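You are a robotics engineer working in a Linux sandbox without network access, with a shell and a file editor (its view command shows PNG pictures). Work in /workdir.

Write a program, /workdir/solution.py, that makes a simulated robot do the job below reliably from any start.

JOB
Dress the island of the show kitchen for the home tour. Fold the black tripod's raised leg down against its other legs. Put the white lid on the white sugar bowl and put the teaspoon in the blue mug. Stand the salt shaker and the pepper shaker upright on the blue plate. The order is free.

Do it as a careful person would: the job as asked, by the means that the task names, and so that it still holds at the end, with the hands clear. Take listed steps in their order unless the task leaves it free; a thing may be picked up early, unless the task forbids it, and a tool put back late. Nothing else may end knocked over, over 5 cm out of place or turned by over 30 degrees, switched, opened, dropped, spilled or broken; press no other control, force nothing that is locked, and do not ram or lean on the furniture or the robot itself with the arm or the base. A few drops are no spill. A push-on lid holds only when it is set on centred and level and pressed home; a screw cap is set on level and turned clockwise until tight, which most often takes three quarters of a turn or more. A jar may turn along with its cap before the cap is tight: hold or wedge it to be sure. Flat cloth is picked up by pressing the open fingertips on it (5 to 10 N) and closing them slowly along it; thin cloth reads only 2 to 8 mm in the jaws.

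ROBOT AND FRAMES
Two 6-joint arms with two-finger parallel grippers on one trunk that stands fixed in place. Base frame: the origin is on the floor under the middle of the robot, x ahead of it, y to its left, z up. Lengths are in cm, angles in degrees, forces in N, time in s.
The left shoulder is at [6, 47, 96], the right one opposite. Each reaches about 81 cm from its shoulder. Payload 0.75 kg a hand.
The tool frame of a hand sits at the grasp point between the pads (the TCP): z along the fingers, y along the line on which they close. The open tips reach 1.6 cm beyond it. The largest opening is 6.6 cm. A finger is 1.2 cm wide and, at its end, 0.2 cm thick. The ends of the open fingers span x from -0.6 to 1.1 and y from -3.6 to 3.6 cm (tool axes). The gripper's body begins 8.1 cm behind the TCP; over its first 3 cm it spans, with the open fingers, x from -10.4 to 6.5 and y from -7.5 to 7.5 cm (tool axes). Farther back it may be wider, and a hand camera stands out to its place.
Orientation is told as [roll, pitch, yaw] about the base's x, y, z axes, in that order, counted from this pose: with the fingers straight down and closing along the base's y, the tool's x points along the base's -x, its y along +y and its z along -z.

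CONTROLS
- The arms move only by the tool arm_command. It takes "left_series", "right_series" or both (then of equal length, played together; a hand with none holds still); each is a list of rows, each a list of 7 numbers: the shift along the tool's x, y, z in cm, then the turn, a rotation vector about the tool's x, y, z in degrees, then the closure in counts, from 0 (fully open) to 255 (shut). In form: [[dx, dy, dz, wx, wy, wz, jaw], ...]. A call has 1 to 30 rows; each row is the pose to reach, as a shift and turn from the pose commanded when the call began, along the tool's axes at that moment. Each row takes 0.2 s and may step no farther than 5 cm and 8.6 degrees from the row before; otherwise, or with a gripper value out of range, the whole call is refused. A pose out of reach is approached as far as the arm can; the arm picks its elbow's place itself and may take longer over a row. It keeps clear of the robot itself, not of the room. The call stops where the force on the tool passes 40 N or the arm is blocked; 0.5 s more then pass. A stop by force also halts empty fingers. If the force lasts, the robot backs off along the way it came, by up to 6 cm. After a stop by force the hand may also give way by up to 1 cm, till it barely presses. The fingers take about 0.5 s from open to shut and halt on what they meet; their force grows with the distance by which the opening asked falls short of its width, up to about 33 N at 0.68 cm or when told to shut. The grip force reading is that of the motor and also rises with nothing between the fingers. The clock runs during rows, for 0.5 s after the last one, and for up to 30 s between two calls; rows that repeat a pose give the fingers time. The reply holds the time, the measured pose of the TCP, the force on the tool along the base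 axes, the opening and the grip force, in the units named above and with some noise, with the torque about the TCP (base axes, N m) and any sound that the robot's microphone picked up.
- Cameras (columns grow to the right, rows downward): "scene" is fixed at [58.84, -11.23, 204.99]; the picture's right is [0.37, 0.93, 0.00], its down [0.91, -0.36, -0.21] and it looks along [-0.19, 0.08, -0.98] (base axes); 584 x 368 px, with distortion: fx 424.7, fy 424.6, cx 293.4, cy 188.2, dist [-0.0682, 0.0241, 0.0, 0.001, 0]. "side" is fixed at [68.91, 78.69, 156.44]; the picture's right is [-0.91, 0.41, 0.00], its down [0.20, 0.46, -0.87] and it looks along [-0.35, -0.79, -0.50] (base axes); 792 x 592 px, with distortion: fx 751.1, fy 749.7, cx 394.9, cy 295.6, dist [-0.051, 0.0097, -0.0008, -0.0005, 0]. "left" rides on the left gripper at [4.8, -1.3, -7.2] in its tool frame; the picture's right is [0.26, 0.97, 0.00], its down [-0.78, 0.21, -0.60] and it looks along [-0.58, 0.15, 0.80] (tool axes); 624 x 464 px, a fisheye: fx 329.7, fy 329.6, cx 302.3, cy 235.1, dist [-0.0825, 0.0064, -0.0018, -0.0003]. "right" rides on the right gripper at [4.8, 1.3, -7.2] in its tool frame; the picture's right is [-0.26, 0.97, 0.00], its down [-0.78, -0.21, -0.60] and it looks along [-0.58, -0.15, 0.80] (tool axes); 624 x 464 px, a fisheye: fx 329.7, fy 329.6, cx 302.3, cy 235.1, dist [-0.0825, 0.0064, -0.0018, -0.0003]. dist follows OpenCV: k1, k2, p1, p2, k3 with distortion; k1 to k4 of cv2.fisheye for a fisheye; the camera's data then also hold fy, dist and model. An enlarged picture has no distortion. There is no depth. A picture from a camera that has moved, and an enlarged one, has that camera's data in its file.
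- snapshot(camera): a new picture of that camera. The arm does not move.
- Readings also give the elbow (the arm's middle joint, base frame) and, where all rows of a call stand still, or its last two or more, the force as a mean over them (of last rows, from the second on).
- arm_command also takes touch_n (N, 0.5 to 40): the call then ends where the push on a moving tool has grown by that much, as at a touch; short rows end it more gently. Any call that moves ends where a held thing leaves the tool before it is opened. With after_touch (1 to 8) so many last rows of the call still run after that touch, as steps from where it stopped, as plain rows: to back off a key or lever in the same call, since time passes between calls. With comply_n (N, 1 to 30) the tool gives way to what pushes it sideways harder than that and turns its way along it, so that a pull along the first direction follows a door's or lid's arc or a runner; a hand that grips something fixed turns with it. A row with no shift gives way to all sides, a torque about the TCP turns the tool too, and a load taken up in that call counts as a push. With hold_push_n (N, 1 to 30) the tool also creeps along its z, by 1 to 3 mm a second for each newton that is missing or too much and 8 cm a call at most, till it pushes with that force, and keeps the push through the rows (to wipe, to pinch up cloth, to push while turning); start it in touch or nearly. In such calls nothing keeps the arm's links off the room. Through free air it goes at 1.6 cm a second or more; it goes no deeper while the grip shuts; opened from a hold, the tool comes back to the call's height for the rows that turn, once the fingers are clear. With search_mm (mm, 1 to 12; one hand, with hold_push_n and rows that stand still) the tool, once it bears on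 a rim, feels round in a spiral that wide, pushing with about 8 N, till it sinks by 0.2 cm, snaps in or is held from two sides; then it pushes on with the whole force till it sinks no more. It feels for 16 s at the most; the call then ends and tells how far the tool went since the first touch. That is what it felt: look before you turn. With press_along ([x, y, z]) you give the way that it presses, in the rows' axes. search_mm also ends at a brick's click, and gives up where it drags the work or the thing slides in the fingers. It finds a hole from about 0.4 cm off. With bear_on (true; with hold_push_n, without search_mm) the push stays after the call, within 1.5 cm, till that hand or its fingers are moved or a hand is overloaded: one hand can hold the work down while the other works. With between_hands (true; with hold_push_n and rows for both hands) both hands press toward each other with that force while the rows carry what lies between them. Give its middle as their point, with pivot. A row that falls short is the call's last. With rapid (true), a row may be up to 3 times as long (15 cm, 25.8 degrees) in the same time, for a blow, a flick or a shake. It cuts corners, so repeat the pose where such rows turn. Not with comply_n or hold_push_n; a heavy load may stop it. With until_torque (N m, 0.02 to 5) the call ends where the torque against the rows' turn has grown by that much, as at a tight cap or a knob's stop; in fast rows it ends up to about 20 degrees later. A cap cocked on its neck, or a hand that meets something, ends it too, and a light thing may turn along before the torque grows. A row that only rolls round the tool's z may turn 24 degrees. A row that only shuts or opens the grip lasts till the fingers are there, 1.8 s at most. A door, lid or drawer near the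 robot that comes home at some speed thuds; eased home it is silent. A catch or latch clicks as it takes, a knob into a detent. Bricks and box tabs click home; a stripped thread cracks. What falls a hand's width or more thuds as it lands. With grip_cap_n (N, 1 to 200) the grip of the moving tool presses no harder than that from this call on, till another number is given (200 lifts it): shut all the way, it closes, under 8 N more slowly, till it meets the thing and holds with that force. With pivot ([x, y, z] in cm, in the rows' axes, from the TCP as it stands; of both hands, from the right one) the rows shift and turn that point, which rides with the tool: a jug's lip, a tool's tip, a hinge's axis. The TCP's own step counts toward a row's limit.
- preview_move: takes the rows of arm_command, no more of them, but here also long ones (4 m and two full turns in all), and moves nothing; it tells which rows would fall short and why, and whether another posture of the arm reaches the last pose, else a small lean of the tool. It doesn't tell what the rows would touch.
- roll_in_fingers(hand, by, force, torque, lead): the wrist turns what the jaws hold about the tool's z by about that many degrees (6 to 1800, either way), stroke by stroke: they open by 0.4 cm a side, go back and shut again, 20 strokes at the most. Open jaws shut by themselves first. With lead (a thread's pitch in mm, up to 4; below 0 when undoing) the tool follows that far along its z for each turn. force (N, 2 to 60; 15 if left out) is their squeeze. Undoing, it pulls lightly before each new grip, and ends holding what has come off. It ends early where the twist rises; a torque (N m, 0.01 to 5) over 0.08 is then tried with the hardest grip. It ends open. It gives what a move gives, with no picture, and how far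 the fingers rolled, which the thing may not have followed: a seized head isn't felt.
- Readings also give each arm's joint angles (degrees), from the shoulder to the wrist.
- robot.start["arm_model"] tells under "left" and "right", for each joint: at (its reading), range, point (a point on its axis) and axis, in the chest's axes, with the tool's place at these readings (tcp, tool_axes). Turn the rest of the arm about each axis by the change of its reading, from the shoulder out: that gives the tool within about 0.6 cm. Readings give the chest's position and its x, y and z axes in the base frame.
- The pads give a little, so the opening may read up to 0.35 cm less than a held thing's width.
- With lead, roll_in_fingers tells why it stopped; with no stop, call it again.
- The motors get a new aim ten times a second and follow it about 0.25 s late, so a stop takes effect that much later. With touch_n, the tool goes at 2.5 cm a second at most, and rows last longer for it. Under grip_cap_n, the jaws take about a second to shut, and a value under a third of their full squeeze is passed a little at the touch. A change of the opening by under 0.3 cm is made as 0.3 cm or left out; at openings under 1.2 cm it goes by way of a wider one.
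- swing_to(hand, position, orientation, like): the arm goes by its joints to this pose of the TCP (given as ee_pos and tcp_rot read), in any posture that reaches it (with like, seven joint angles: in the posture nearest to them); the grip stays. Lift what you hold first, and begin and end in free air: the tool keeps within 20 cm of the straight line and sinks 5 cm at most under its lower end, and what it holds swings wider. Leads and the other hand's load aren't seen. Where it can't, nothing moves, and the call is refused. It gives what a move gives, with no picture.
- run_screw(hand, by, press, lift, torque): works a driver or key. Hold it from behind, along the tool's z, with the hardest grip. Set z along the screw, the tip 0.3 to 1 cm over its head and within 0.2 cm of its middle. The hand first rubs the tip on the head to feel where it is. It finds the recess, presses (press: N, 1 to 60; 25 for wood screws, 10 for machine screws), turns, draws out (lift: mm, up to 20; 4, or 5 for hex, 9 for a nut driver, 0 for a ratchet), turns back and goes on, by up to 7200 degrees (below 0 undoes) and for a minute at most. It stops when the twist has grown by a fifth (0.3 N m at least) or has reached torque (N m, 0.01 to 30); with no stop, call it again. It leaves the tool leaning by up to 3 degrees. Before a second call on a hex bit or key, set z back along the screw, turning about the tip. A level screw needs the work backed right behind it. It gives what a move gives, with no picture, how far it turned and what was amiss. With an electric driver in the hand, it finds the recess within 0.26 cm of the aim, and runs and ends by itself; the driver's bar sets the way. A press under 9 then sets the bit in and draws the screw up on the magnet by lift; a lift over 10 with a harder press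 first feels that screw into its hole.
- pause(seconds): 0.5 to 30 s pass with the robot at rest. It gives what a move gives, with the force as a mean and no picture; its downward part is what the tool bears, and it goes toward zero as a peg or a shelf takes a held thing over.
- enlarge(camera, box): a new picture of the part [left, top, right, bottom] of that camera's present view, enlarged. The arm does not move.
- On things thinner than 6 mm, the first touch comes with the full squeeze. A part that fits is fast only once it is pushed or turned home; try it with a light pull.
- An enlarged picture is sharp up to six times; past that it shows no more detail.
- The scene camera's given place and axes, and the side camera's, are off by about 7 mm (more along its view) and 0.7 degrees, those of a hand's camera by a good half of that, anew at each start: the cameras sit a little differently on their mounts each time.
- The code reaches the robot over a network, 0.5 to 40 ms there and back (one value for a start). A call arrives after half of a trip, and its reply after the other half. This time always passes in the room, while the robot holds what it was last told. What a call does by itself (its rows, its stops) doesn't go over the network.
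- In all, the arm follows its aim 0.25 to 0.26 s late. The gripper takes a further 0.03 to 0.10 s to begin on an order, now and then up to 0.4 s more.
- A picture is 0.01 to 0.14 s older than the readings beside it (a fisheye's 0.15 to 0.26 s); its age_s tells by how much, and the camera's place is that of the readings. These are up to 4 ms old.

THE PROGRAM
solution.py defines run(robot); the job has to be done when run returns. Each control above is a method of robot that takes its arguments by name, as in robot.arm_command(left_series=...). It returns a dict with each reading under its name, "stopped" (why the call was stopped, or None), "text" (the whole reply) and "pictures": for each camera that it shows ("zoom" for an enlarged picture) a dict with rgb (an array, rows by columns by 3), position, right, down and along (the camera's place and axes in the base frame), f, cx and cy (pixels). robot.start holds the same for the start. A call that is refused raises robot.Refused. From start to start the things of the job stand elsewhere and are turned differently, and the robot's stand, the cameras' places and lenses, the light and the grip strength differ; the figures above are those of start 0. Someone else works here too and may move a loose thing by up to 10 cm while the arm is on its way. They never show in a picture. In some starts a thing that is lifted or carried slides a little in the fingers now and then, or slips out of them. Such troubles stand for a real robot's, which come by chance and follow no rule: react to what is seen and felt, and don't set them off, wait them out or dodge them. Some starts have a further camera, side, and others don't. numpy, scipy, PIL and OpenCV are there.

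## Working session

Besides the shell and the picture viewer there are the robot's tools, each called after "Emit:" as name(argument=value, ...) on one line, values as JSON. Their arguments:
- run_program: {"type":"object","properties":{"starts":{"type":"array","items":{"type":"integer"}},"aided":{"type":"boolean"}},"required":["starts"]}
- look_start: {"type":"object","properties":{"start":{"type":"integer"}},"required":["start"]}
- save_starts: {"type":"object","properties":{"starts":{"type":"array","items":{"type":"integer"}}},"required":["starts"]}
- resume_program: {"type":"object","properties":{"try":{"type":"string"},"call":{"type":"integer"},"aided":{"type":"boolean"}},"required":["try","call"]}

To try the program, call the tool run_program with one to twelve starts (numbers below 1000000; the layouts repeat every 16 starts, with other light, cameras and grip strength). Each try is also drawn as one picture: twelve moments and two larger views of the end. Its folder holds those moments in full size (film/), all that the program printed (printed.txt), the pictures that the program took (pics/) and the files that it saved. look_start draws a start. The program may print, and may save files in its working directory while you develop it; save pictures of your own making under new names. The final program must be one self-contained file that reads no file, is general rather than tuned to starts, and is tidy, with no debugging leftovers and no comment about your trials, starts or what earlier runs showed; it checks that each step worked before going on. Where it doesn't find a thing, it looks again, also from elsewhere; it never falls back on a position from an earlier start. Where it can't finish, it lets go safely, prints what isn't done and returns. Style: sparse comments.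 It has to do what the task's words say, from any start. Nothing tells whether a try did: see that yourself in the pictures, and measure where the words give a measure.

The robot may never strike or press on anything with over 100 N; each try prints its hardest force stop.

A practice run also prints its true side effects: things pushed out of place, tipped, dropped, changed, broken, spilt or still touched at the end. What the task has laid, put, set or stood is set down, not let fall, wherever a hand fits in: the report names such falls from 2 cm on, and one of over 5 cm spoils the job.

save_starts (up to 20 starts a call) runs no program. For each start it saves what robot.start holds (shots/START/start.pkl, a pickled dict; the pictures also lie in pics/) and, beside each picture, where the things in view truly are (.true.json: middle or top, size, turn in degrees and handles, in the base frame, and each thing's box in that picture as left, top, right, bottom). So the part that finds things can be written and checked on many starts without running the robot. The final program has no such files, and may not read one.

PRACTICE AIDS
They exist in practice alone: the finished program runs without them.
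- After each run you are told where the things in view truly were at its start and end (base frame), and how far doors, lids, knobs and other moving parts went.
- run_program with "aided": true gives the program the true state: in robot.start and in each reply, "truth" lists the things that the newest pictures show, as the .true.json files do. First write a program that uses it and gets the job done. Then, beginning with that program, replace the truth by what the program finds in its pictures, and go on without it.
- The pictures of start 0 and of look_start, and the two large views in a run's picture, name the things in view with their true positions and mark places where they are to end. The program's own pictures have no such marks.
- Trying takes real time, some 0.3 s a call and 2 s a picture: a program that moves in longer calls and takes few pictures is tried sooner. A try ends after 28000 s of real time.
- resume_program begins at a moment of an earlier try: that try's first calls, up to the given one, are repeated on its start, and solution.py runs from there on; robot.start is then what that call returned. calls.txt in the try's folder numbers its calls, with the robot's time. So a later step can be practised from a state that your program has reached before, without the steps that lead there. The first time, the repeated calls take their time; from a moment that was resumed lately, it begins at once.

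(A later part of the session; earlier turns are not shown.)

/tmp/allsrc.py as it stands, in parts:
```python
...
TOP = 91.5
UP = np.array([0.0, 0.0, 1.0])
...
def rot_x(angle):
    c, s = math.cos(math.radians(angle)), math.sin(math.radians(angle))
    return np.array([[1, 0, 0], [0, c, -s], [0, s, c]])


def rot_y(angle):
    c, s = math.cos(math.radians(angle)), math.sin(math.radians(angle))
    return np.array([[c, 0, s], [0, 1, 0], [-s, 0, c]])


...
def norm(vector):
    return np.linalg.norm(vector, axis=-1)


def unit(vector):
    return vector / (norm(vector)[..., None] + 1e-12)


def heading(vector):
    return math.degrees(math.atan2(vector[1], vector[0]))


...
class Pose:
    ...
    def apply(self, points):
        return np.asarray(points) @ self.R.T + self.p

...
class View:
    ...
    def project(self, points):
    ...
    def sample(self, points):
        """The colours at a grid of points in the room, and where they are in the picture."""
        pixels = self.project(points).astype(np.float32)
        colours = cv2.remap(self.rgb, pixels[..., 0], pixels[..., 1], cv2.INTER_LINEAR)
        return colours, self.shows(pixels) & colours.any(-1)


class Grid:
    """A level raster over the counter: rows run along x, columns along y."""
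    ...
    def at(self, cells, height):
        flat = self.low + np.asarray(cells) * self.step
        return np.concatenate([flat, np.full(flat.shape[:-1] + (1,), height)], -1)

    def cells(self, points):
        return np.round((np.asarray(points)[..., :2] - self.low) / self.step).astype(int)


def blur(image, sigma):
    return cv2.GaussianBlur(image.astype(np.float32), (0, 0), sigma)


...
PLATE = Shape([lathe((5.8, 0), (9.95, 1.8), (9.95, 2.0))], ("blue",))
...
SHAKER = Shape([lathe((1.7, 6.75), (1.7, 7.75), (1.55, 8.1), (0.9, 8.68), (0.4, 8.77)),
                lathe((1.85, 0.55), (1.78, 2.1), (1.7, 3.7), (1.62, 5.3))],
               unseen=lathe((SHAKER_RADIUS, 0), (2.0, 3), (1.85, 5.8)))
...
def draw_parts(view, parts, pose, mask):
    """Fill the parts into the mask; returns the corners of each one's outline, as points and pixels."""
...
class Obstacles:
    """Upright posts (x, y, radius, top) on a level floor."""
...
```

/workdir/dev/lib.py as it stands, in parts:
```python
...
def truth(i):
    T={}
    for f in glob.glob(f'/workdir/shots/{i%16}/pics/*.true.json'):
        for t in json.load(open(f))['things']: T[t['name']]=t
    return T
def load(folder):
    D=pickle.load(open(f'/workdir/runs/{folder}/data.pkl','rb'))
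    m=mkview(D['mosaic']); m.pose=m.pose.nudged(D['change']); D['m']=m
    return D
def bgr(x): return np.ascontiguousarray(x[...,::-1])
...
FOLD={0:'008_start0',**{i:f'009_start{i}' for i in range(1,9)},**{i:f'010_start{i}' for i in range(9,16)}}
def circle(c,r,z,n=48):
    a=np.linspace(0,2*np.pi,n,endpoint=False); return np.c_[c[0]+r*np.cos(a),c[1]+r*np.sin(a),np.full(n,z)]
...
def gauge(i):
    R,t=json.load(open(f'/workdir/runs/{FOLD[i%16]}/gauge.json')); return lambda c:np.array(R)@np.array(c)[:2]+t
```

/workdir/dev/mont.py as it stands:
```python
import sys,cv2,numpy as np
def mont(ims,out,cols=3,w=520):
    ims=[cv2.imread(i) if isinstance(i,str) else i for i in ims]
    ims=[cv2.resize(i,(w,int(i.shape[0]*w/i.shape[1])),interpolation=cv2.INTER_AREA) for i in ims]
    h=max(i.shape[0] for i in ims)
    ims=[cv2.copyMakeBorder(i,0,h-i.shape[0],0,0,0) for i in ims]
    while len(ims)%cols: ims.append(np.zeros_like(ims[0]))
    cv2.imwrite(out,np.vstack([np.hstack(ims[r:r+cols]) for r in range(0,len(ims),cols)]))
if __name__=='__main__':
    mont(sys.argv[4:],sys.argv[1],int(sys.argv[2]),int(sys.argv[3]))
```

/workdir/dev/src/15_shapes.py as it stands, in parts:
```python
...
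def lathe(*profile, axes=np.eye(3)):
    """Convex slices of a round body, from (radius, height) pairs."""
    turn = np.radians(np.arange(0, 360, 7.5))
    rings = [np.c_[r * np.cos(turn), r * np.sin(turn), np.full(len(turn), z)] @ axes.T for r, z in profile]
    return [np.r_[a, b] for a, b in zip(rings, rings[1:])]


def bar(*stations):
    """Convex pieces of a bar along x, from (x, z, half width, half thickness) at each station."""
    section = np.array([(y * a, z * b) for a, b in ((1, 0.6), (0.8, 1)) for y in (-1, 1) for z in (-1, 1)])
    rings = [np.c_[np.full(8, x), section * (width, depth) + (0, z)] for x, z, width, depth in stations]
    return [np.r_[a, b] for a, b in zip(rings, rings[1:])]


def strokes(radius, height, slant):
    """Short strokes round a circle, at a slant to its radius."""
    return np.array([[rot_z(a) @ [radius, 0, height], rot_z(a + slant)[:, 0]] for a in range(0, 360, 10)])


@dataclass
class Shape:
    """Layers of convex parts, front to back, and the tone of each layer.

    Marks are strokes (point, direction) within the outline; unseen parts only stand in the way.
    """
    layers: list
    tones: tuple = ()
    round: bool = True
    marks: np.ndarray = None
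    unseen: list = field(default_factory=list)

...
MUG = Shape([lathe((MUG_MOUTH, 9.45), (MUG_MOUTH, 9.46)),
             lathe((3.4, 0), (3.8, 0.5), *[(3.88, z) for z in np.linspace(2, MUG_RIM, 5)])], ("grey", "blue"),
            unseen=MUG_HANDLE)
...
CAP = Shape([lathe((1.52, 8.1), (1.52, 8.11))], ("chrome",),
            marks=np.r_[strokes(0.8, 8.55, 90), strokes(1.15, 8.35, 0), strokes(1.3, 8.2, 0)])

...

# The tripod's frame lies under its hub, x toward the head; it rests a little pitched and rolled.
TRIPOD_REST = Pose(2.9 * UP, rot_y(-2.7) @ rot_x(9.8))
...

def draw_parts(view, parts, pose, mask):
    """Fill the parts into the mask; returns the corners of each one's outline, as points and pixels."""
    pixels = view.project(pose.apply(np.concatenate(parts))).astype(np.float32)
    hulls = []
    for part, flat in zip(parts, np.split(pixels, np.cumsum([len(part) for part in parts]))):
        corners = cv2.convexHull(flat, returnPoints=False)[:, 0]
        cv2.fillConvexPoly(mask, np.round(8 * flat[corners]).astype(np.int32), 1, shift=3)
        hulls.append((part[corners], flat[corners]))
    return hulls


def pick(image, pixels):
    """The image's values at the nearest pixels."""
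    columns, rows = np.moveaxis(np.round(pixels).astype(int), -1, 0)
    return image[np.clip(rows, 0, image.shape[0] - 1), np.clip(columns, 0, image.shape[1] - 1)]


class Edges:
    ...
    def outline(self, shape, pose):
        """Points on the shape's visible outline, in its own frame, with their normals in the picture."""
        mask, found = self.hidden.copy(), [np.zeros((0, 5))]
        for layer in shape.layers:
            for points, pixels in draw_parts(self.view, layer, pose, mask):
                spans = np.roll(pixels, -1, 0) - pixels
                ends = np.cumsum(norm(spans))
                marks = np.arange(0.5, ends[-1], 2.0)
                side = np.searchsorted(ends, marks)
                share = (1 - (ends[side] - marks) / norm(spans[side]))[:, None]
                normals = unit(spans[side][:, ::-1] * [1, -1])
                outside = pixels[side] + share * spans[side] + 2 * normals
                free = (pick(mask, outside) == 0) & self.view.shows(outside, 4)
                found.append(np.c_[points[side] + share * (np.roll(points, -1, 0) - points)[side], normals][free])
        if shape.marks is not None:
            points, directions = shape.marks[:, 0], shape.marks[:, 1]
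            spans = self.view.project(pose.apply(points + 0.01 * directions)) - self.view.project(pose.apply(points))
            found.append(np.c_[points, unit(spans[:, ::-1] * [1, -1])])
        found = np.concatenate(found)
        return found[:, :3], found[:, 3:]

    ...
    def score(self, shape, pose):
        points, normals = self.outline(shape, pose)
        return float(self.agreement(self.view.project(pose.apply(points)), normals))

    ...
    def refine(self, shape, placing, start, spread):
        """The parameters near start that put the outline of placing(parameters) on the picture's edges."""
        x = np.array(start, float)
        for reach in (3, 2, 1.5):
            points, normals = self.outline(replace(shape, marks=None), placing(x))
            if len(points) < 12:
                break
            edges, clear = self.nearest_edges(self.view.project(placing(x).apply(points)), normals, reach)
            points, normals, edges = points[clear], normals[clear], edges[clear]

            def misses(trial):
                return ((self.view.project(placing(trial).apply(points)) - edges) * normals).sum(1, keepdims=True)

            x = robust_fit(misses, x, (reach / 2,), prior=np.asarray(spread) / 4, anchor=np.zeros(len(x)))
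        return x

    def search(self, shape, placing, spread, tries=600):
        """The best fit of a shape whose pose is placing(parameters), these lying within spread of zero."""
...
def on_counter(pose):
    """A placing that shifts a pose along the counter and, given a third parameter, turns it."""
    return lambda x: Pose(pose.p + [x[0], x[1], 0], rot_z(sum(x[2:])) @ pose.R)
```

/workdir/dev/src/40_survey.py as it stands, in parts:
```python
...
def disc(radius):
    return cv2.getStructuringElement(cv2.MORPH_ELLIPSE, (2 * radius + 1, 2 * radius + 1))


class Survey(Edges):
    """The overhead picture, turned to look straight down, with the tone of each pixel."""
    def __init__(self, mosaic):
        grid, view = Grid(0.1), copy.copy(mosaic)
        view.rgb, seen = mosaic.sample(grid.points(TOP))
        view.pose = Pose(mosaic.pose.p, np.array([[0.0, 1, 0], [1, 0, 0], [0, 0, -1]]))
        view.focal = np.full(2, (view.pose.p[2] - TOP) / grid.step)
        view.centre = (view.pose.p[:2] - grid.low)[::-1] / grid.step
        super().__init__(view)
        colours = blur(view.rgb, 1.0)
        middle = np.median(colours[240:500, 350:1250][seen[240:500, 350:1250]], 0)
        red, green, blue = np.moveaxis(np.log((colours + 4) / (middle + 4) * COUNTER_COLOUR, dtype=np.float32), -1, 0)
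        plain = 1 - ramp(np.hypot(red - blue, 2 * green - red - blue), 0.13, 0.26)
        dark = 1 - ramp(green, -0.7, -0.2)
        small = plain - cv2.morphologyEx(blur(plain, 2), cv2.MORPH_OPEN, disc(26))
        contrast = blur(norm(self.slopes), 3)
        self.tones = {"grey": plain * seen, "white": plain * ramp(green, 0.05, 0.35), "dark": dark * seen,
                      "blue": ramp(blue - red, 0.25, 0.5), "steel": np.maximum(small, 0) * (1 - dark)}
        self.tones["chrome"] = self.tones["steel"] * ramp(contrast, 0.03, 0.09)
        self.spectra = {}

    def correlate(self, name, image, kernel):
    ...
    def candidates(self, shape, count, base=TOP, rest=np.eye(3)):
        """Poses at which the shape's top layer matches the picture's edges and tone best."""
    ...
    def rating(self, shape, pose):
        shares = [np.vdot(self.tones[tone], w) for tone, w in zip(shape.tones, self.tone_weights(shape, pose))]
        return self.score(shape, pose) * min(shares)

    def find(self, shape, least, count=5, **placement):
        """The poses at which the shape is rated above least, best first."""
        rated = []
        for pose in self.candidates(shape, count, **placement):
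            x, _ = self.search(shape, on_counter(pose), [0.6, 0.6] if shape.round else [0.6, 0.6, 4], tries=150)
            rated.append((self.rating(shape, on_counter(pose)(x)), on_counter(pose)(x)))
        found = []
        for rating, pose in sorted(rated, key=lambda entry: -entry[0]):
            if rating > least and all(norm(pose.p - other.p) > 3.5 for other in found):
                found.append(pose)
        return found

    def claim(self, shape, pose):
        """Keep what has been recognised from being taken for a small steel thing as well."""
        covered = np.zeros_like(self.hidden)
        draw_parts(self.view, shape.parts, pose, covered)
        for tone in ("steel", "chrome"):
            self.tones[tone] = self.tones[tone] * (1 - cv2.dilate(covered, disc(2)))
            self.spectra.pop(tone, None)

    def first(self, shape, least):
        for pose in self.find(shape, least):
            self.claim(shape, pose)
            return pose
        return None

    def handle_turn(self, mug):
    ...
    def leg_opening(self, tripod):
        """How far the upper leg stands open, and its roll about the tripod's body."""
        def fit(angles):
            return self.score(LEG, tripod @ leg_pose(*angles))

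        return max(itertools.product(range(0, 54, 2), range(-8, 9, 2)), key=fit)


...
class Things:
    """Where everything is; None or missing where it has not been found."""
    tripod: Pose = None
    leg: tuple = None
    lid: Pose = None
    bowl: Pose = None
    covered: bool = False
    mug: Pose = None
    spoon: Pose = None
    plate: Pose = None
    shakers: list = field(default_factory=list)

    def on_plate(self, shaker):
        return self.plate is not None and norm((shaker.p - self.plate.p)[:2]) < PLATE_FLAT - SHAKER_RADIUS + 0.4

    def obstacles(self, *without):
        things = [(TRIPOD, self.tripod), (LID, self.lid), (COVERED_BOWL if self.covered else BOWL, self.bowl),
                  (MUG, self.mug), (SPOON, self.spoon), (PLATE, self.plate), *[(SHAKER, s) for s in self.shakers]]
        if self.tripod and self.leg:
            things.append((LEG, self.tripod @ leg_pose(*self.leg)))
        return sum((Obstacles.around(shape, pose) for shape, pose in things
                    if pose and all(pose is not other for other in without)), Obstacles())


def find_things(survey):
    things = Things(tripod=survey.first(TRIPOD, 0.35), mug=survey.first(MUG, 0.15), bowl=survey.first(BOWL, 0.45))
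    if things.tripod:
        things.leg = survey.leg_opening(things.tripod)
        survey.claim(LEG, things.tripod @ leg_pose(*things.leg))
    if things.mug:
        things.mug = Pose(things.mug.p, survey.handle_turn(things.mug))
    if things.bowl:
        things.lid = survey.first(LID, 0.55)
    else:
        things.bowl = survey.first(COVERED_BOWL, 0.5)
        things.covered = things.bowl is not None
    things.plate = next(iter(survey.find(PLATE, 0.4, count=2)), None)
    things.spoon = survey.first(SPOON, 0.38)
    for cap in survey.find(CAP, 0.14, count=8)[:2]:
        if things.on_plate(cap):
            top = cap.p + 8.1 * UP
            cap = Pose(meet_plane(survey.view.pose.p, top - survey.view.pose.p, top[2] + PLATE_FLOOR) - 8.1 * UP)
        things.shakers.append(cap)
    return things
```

View /workdir/dev/m.png

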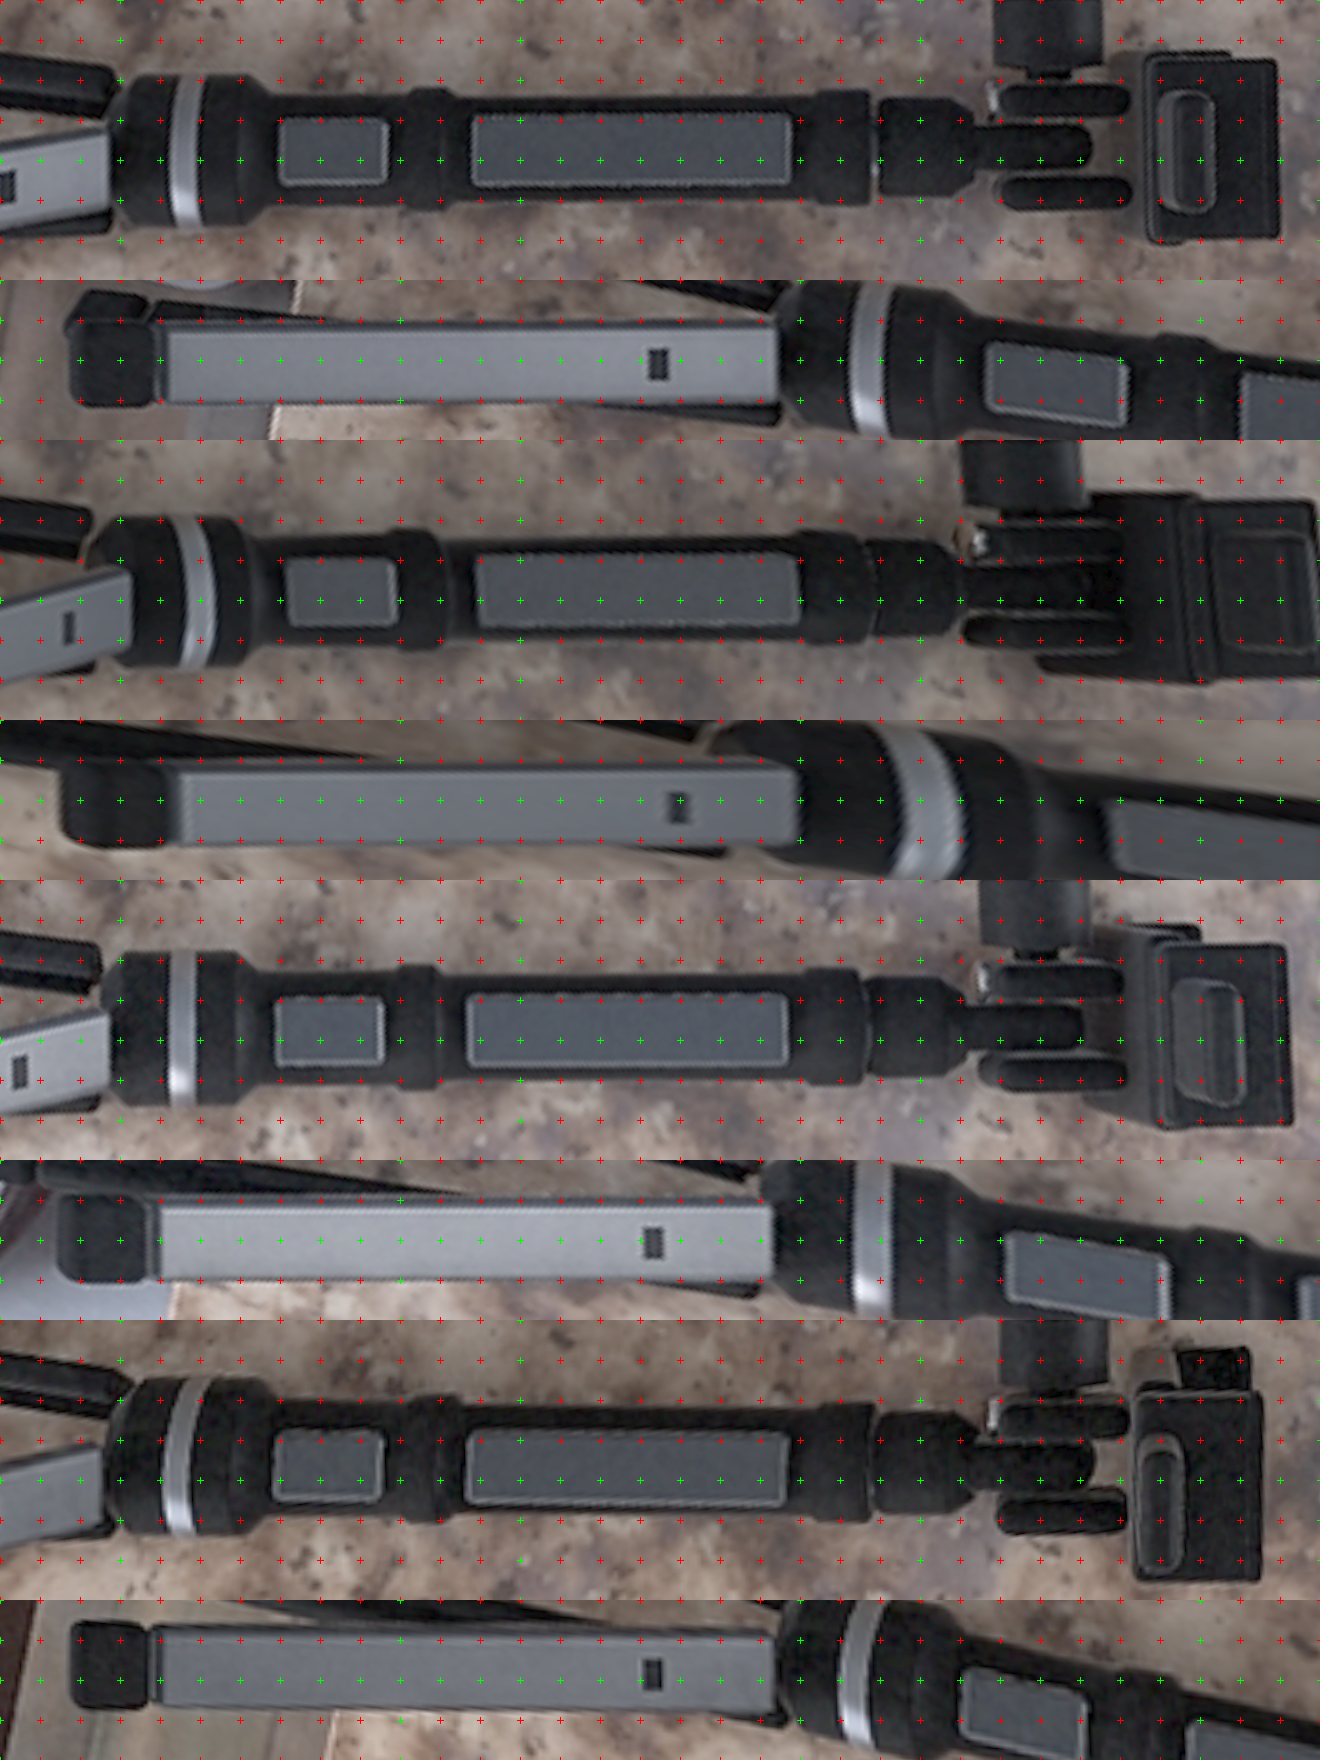

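```bash
cd /workdir && python - <<'E'
p='dev/src/15_shapes.py'; s=open(p).read()
s=s.replace('''@dataclass
class Shape:
    """Layers of convex parts, front to back, and the tone of each layer.

    Marks are strokes (point, direction) within the outline; unseen parts only stand in the way.
    """
    layers: list
    tones: tuple = ()
    round: bool = True
    marks: np.ndarray = None
''','''def lines_across(places, half_width, height, count=8):
    """Strokes along y at these places along x."""
    return np.array([[(x, y, height), (0, 1, 0)] for x in places for y in np.linspace(-half_width, half_width, count)])


@dataclass
class Shape:
    """Layers of convex parts, front to back, and the tone of each layer.

    Marks and sheen are strokes (point, direction) within the outline, of which only marks are
    sharp edges. Unseen parts only stand in the way.
    """
    layers: list
    tones: tuple = ()
    round: bool = True
    marks: np.ndarray = ()
    sheen: np.ndarray = ()
''')
s=s.replace("marks=np.r_[strokes(0.8","sheen=np.r_[strokes(0.8")
a=s.index("# The tripod's frame lies"); b=s.index("def draw_parts")
s=s[:a]+'''# The tripod's frame lies on the counter under its hub, x toward the head.
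TRIPOD_AXIS = Pose(2.9 * UP, rot_y(-2.7))
LEG_LENGTH, LEG_BACK, LEG_ROLL = 18.2, 0.36, 9.8
LEG = Shape([bar(*[(-x, 0, 1.0, LEG_BACK) for x in np.linspace(0.5, LEG_LENGTH, 12)])], round=False)
UPPER_LEG = replace(LEG, marks=lines_across((-15.95, -3.75, -3.25), 0.4, LEG_BACK, 16))


def leg_pose(opening, roll=0.0):
    """A leg's frame on the tripod: at its hinge, y along the hinge, the leg along -x, z out of its back."""
    return TRIPOD_AXIS @ Pose(np.zeros(3), rot_x(LEG_ROLL + roll)) @ Pose(1.43 * UP, rot_y(opening))


TRIPOD_BODY = lathe((1.5, -0.2), (1.85, 0.3), (1.85, 3.0), (1.35, 3.6), *[(1.35, x) for x in np.linspace(6, 18.6, 6)],
                    (1.15, 18.9), (1.15, 20.6), (0.6, 21.3), (0.6, 22), axes=rot_y(90))
TRIPOD_HEAD = bar((22, 0, 1.5, 1.3), (25, 0, 1.5, 1.3)) + bar((25.3, 0.8, 2.2, 4.9), (28.3, 0.8, 2.2, 4.9))
TRIPOD_PANELS = lines_across((3.95, 6.65, 8.8, 16.8), 0.7, 1.4, 16)
TRIPOD = Shape([[TRIPOD_AXIS.apply(part) for part in TRIPOD_BODY + TRIPOD_HEAD]
                + [leg_pose(*leg).apply(part) for leg in ((7.7, -120), (2.2, 120)) for part in LEG.parts]],
               ("dark",), round=False, marks=np.stack([TRIPOD_AXIS.apply(TRIPOD_PANELS[:, 0]), TRIPOD_PANELS[:, 1]], 1),
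               unseen=[part + (23.4, 3, 0) for part in lathe((1.6, 3), (1.6, 5.5))])


'''+s[b:]
s=s.replace('''        if shape.marks is not None:
            points, directions = shape.marks[:, 0], shape.marks[:, 1]
            spans = self.view.project(pose.apply(points + 0.01 * directions)) - self.view.project(pose.apply(points))
            found.append(np.c_[points, unit(spans[:, ::-1] * [1, -1])])
''','''        points, directions = np.reshape([*shape.marks, *shape.sheen], (-1, 2, 3)).swapaxes(0, 1)
        pixels = self.view.project(pose.apply(points))
        spans = self.view.project(pose.apply(points + 0.01 * directions)) - pixels
        found.append(np.c_[points, unit(spans[:, ::-1] * [1, -1])][pick(self.hidden, pixels) == 0])
''')
s=s.replace("replace(shape, marks=None)","replace(shape, sheen=())")
open(p,'w').write(s)
p='dev/src/40_survey.py'; s=open(p).read()
s=s.replace('''        """How far the upper leg stands open, and its roll about the tripod's body."""
        def fit(angles):
            return self.score(LEG, tripod @ leg_pose(*angles))

        return max(itertools.product(range(0, 54, 2), range(-8, 9, 2)), key=fit)
''','''        return max(range(54), key=lambda opening: self.score(UPPER_LEG, tripod @ leg_pose(opening)))
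''')
s=s.replace("leg: tuple = None","opening: float = None").replace("if self.tripod and self.leg:","if self.tripod:").replace("leg_pose(*self.leg)","leg_pose(self.opening)")
s=s.replace("things.leg = survey","things.opening = survey").replace("leg_pose(*things.leg)","leg_pose(things.opening)").replace("survey.first(TRIPOD, 0.35)","survey.first(TRIPOD, 0.14)")
s=s.replace("[0.6, 0.6] if shape.round else [0.6, 0.6, 4], tries=150","[0.6, 0.6] if shape.round else [0.8, 0.8, 4], tries=200")
open(p,'w').write(s)
E
cat > /tmp/a.py <<'E'
import sys,time; sys.path.insert(0,'/workdir/dev')
from lib import *
ims=[]
for i in range(int(sys.argv[1]),16,2):
    D=load(FOLD[i]); S=Survey(D['m']); T=truth(i); g=gauge(i)
    out=[]
    for pose in S.candidates(TRIPOD,5):
        x,_=S.search(TRIPOD,on_counter(pose),[.8,.8,4],tries=200); P=on_counter(pose)(x)
        out.append((round(float(S.rating(TRIPOD,P)),2),round(heading(P.R[:,0]))))
    tp=S.first(TRIPOD,.14); mug=S.first(MUG,.15); R=S.handle_turn(mug)
    piv=g(T['third tripod leg']['pivot']); mine=(tp@leg_pose(45)).p
    sc=[round(S.score(UPPER_LEG,tp@leg_pose(o)),2) for o in (0,10,20,30,40,45,50)]
    print(i,out[:3],(mine[:2]-piv).round(2),'mug',round((heading(R[:,0])-T.get('mug',{'yaw':0})['yaw']+180)%360-180),S.leg_opening(tp),sc,flush=True)
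E
python /tmp/a.py 0 > /tmp/o0 & sleep 1; python /tmp/a.py 1 > /tmp/o1; wait; cat /tmp/o0 /tmp/o1
```

```text
0 [(0.32, 6), (0.18, 6), (0.09, -173)] [0.06 0.14] mug 2 47 [0.07, 0.07, 0.05, 0.2, 0.37, 0.67, 0.52]
2 [(0.27, 7), (0.11, -172), (0.12, -173)] [0.09 0.05] mug -1 45 [0.06, 0.04, 0.08, 0.04, 0.23, 0.67, 0.4]
4 [(0.27, 7), (0.15, 8), (0.06, 85)] [ 0.07 -0.15] mug 0 43 [-0.0, 0.13, 0.18, 0.27, 0.57, 0.57, 0.23]
6 [(0.35, 7), (0.03, 90), (0.02, 88)] [ 0.02 -0.15] mug -1 43 [0.09, 0.11, 0.21, 0.21, 0.28, 0.59, 0.32]
8 [(0.34, 7), (0.06, -178), (0.07, -174)] [0.1  0.05] mug 1 46 [-0.03, -0.0, 0.2, 0.08, 0.34, 0.66, 0.39]
10 [(0.29, 7), (0.09, -172), (0.1, -173)] [0.01 0.04] mug -2 46 [0.03, 0.07, 0.07, 0.1, 0.32, 0.67, 0.48]
12 [(0.25, 6), (0.11, 87), (0.11, 87)] [0.06 0.11] mug -104 53 [0.06, 0.07, 0.17, 0.29, 0.49, 0.57, 0.59]
14 [(0.29, 7), (0.07, -174), (0.09, -175)] [ 0.11 -0.09] mug 2 42 [0.02, 0.12, 0.29, 0.24, 0.6, 0.58, 0.23]
1 [(0.29, 7), (0.1, -173), (0.12, -175)] [ 0.13 -0.17] mug 0 44 [0.06, 0.09, 0.18, 0.26, 0.34, 0.6, 0.24]
3 [(0.26, 6), (0.1, 90), (0.08, -174)] [0.04 0.04] mug -1 46 [0.05, 0.05, 0.07, 0.15, 0.38, 0.7, 0.36]
5 [(0.27, 6), (0.22, 7), (0.09, -174)] [0.15 0.11] mug 1 45 [0.16, 0.15, 0.1, 0.14, 0.51, 0.73, 0.39]
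7 [(0.07, -174), (0.21, 6), (0.08, -174)] [ 0.01 -0.02] mug -4 46 [-0.04, 0.05, 0.03, 0.05, 0.29, 0.72, 0.36]
9 [(0.32, 6), (0.2, 7), (0.1, 5)] [0.03 0.01] mug 1 46 [0.05, 0.1, 0.11, 0.17, 0.28, 0.65, 0.51]
11 [(0.27, 7), (0.11, -175), (0.07, -175)] [ 0.01 -0.08] mug -3 45 [-0.01, 0.17, 0.09, 0.3, 0.27, 0.72, 0.35]
13 [(0.25, 7), (0.08, -174), (0.07, -173)] [ 0.04 -0.04] mug 2 42 [0.16, 0.17, 0.12, 0.3, 0.64, 0.59, 0.24]
15 [(0.32, 7), (0.1, 8), (0.1, 8)] [ 0.01 -0.11] mug 0 44 [0.05, 0.21, 0.15, 0.3, 0.32, 0.6, 0.28]
```

```bash
cd /workdir && python - <<'E'
p='dev/src/40_survey.py'; s=open(p).read()
a=s.index("@dataclass\nclass Things")
s=s[:a].rstrip()+'''

    def clutter(self):
        """Posts round whatever else stands on the counter; only a white plate is taken to be low."""
        plates = self.find(replace(PLATE, tones=("white",)), 0.15, count=2)
        for plate in plates:
            self.claim(PLATE, plate)
        grid, tones = Grid(0.1), self.tones
        foreign = blur(np.maximum.reduce([tones["grey"], tones["blue"], tones["dark"], 1 - self.seen]), 3) > 0.6
        bare = cv2.morphologyEx(np.uint8(~foreign & (blur(norm(self.slopes), 8) > 0.012)), cv2.MORPH_OPEN, disc(10))
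        near_edge = np.argmax(bare[:, 400:1200].mean(1) > 0.5)
        foreign[:near_edge + 25] = False
        depth = cv2.distanceTransform(np.uint8(foreign & self.seen & (self.claimed == 0)), cv2.DIST_L2, 5)
        posts = [[*plate.p[:2], 10.0, TOP + 3.5] for plate in plates]
        while depth.max() > 9:
            cell = np.unravel_index(depth.argmax(), depth.shape)
            posts.append([*grid.at(cell, 0)[:2], grid.step * depth[cell] + 0.3, TOP + 12])
            cv2.circle(depth, cell[::-1], int(depth[cell]) + 8, 0, -1)
        return Obstacles(posts)


'''+s[a:]
s=s.replace("view.rgb, seen = mosaic.sample(grid.points(TOP))","view.rgb, seen = mosaic.sample(grid.points(TOP))")
s=s.replace("        self.spectra = {}\n","        self.seen, self.claimed, self.spectra = seen, np.zeros_like(self.hidden), {}\n")
s=s.replace('''        """Keep what has been recognised from being taken for a small steel thing as well."""
        covered = np.zeros_like(self.hidden)
        draw_parts(self.view, shape.parts, pose, covered)
''','''        """Keep what has been recognised from being taken for something else as well."""
        covered = np.zeros_like(self.hidden)
        draw_parts(self.view, shape.parts + shape.unseen, pose, covered)
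        self.claimed |= cv2.dilate(covered, disc(8))
''')
s=s.replace('''    shakers: list = field(default_factory=list)
''','''    shakers: list = field(default_factory=list)
    clutter: Obstacles = Obstacles()
''')
s=s.replace('''        if self.tripod:
            things.append((LEG, self.tripod @ leg_pose(self.opening)))
''','''        if self.tripod:
            things += [(LEG, self.tripod @ leg_pose(self.opening + doubt)) for doubt in (-4, 5)]
''').replace("for other in without)), Obstacles())","for other in without)), self.clutter)")
s=s.replace("things.mug = Pose(things.mug.p, survey.handle_turn(things.mug))","things.mug = Pose(things.mug.p, survey.handle_turn(things.mug))\n        survey.claim(MUG, things.mug)")
s=s.replace('''        things.shakers.append(cap)
    return things''','''        things.shakers.append(cap)
    for shape, pose in [(PLATE, things.plate)] * bool(things.plate) + [(SHAKER, shaker) for shaker in things.shakers]:
        survey.claim(shape, pose)
    things.clutter = survey.clutter()
    return things''')
s=s.replace('''    def first(self, shape, least):
        for pose in self.find(shape, least):
            self.claim(shape, pose)
''','''    def first(self, shape, least):
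        for pose in self.find(shape, least):
            self.claim(replace(shape, unseen=[]) if shape is MUG else shape, pose)
''')
open(p,'w').write(s)
E
cat > dev/t_things.py <<'E'
import sys,time; sys.path.insert(0,'/workdir/dev')
from lib import *
for i in range(int(sys.argv[1]),16,2):
    D=load(FOLD[i]); t=time.time(); S=Survey(D['m']); th=find_things(S); t=time.time()-t
    pickle.dump(th,open(f'/workdir/dev/th{i}.pkl','wb'))
    im=bgr(S.view.rgb).copy(); g=Grid(.1)
    for x,y,r,top in th.obstacles().posts: cv2.circle(im,tuple(int(v) for v in g.cells([x,y])[::-1]),int(r*10),(0,0,255) if top>TOP+11.9 else (0,255,0),2)
    cv2.imwrite(f'/tmp/c{i}.png',im)
    print(i,round(t,1),len(th.clutter.posts),[k for k,v in th.__dict__.items() if v is None],len(th.shakers),flush=True)
E
python dev/t_things.py 0 > /tmp/o0 & sleep 1; python dev/t_things.py 1 > /tmp/o1; wait; cat /tmp/o0 /tmp/o1; python dev/mont.py dev/m.png 3 640 /tmp/c{0..15}.png
```

```text
0 14.8 10 [] 2
2 14.4 44 [] 2
4 15.9 34 [] 2
6 14.3 60 [] 2
8 13.1 55 [] 2
10 14.0 53 [] 2
12 14.7 100 [] 2
14 15.1 82 [] 2
1 15.4 106 [] 2
3 14.6 78 [] 2
5 14.0 45 [] 2
7 14.6 9 [] 2
9 13.7 112 [] 2
11 13.3 44 [] 2
13 14.2 48 [] 2
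15 14.3 60 [] 2
```

View /workdir/dev/m.png

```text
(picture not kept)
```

```bash
cd /workdir && python - <<'E'
p='dev/src/40_survey.py'; s=open(p).read()
a=s.index("    def clutter(self):"); b=s.index("@dataclass\nclass Things")
s=s[:a]+'''    def clutter(self, beyond):
        """Posts round whatever else hides the counter's grain beyond some x; a white plate is low."""
        plate = self.first(replace(PLATE, tones=("white",)), 0.15)
        posts = [[*plate.p[:2], 10.0, TOP + 3.5]] if plate else []
        grid = Grid(0.1)
        grain = norm(np.gradient(blur(self.view.rgb.mean(-1), 2.5))[0][..., None] * np.ones(1))
        grain = cv2.medianBlur(np.uint8(np.clip(60 * grain / np.median(grain[240:500, 350:1250]), 0, 255)), 15)
        plain = (grain < 20) & self.seen & (self.claimed == 0) & (grid.points(TOP)[..., 0] > beyond)
        depth = cv2.distanceTransform(np.uint8(plain), cv2.DIST_L2, 5)
        while depth.max() > 10:
            cell = np.unravel_index(depth.argmax(), depth.shape)
            posts.append([*grid.at(cell, 0)[:2], grid.step * depth[cell] + 1, TOP + 12])
            cv2.circle(depth, cell[::-1], int(depth[cell]) + 10, 0, -1)
        return Obstacles(posts)


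'''+s[b:]
s=s.replace('''        grain = norm(np.gradient(blur(self.view.rgb.mean(-1), 2.5))[0][..., None] * np.ones(1))
''','''        grain = np.hypot(*np.gradient(blur(self.view.rgb.mean(-1), 2.5)))
''')
s=s.replace("    things.clutter = survey.clutter()\n","    things.clutter = survey.clutter(things.tripod.p[0] if things.tripod else 45)\n")
open(p,'w').write(s)
E
python dev/t_things.py 0 > /tmp/o0 & sleep 1; python dev/t_things.py 1 > /tmp/o1; wait; cat /tmp/o0 /tmp/o1; python dev/mont.py dev/m.png 4 420 /tmp/c{0..15}.png
```

```text
0 16.4 1 [] 2
2 15.2 13 [] 2
4 15.5 14 [] 2
6 14.4 18 [] 2
8 16.1 20 [] 2
10 15.6 22 [] 2
12 14.7 19 [] 2
14 16.4 22 [] 2
1 17.9 18 [] 2
3 14.9 25 [] 2
5 13.3 15 [] 2
7 15.5 5 [] 2
9 15.5 20 [] 2
11 15.5 19 [] 2
13 15.3 18 [] 2
15 15.7 19 [] 2
```

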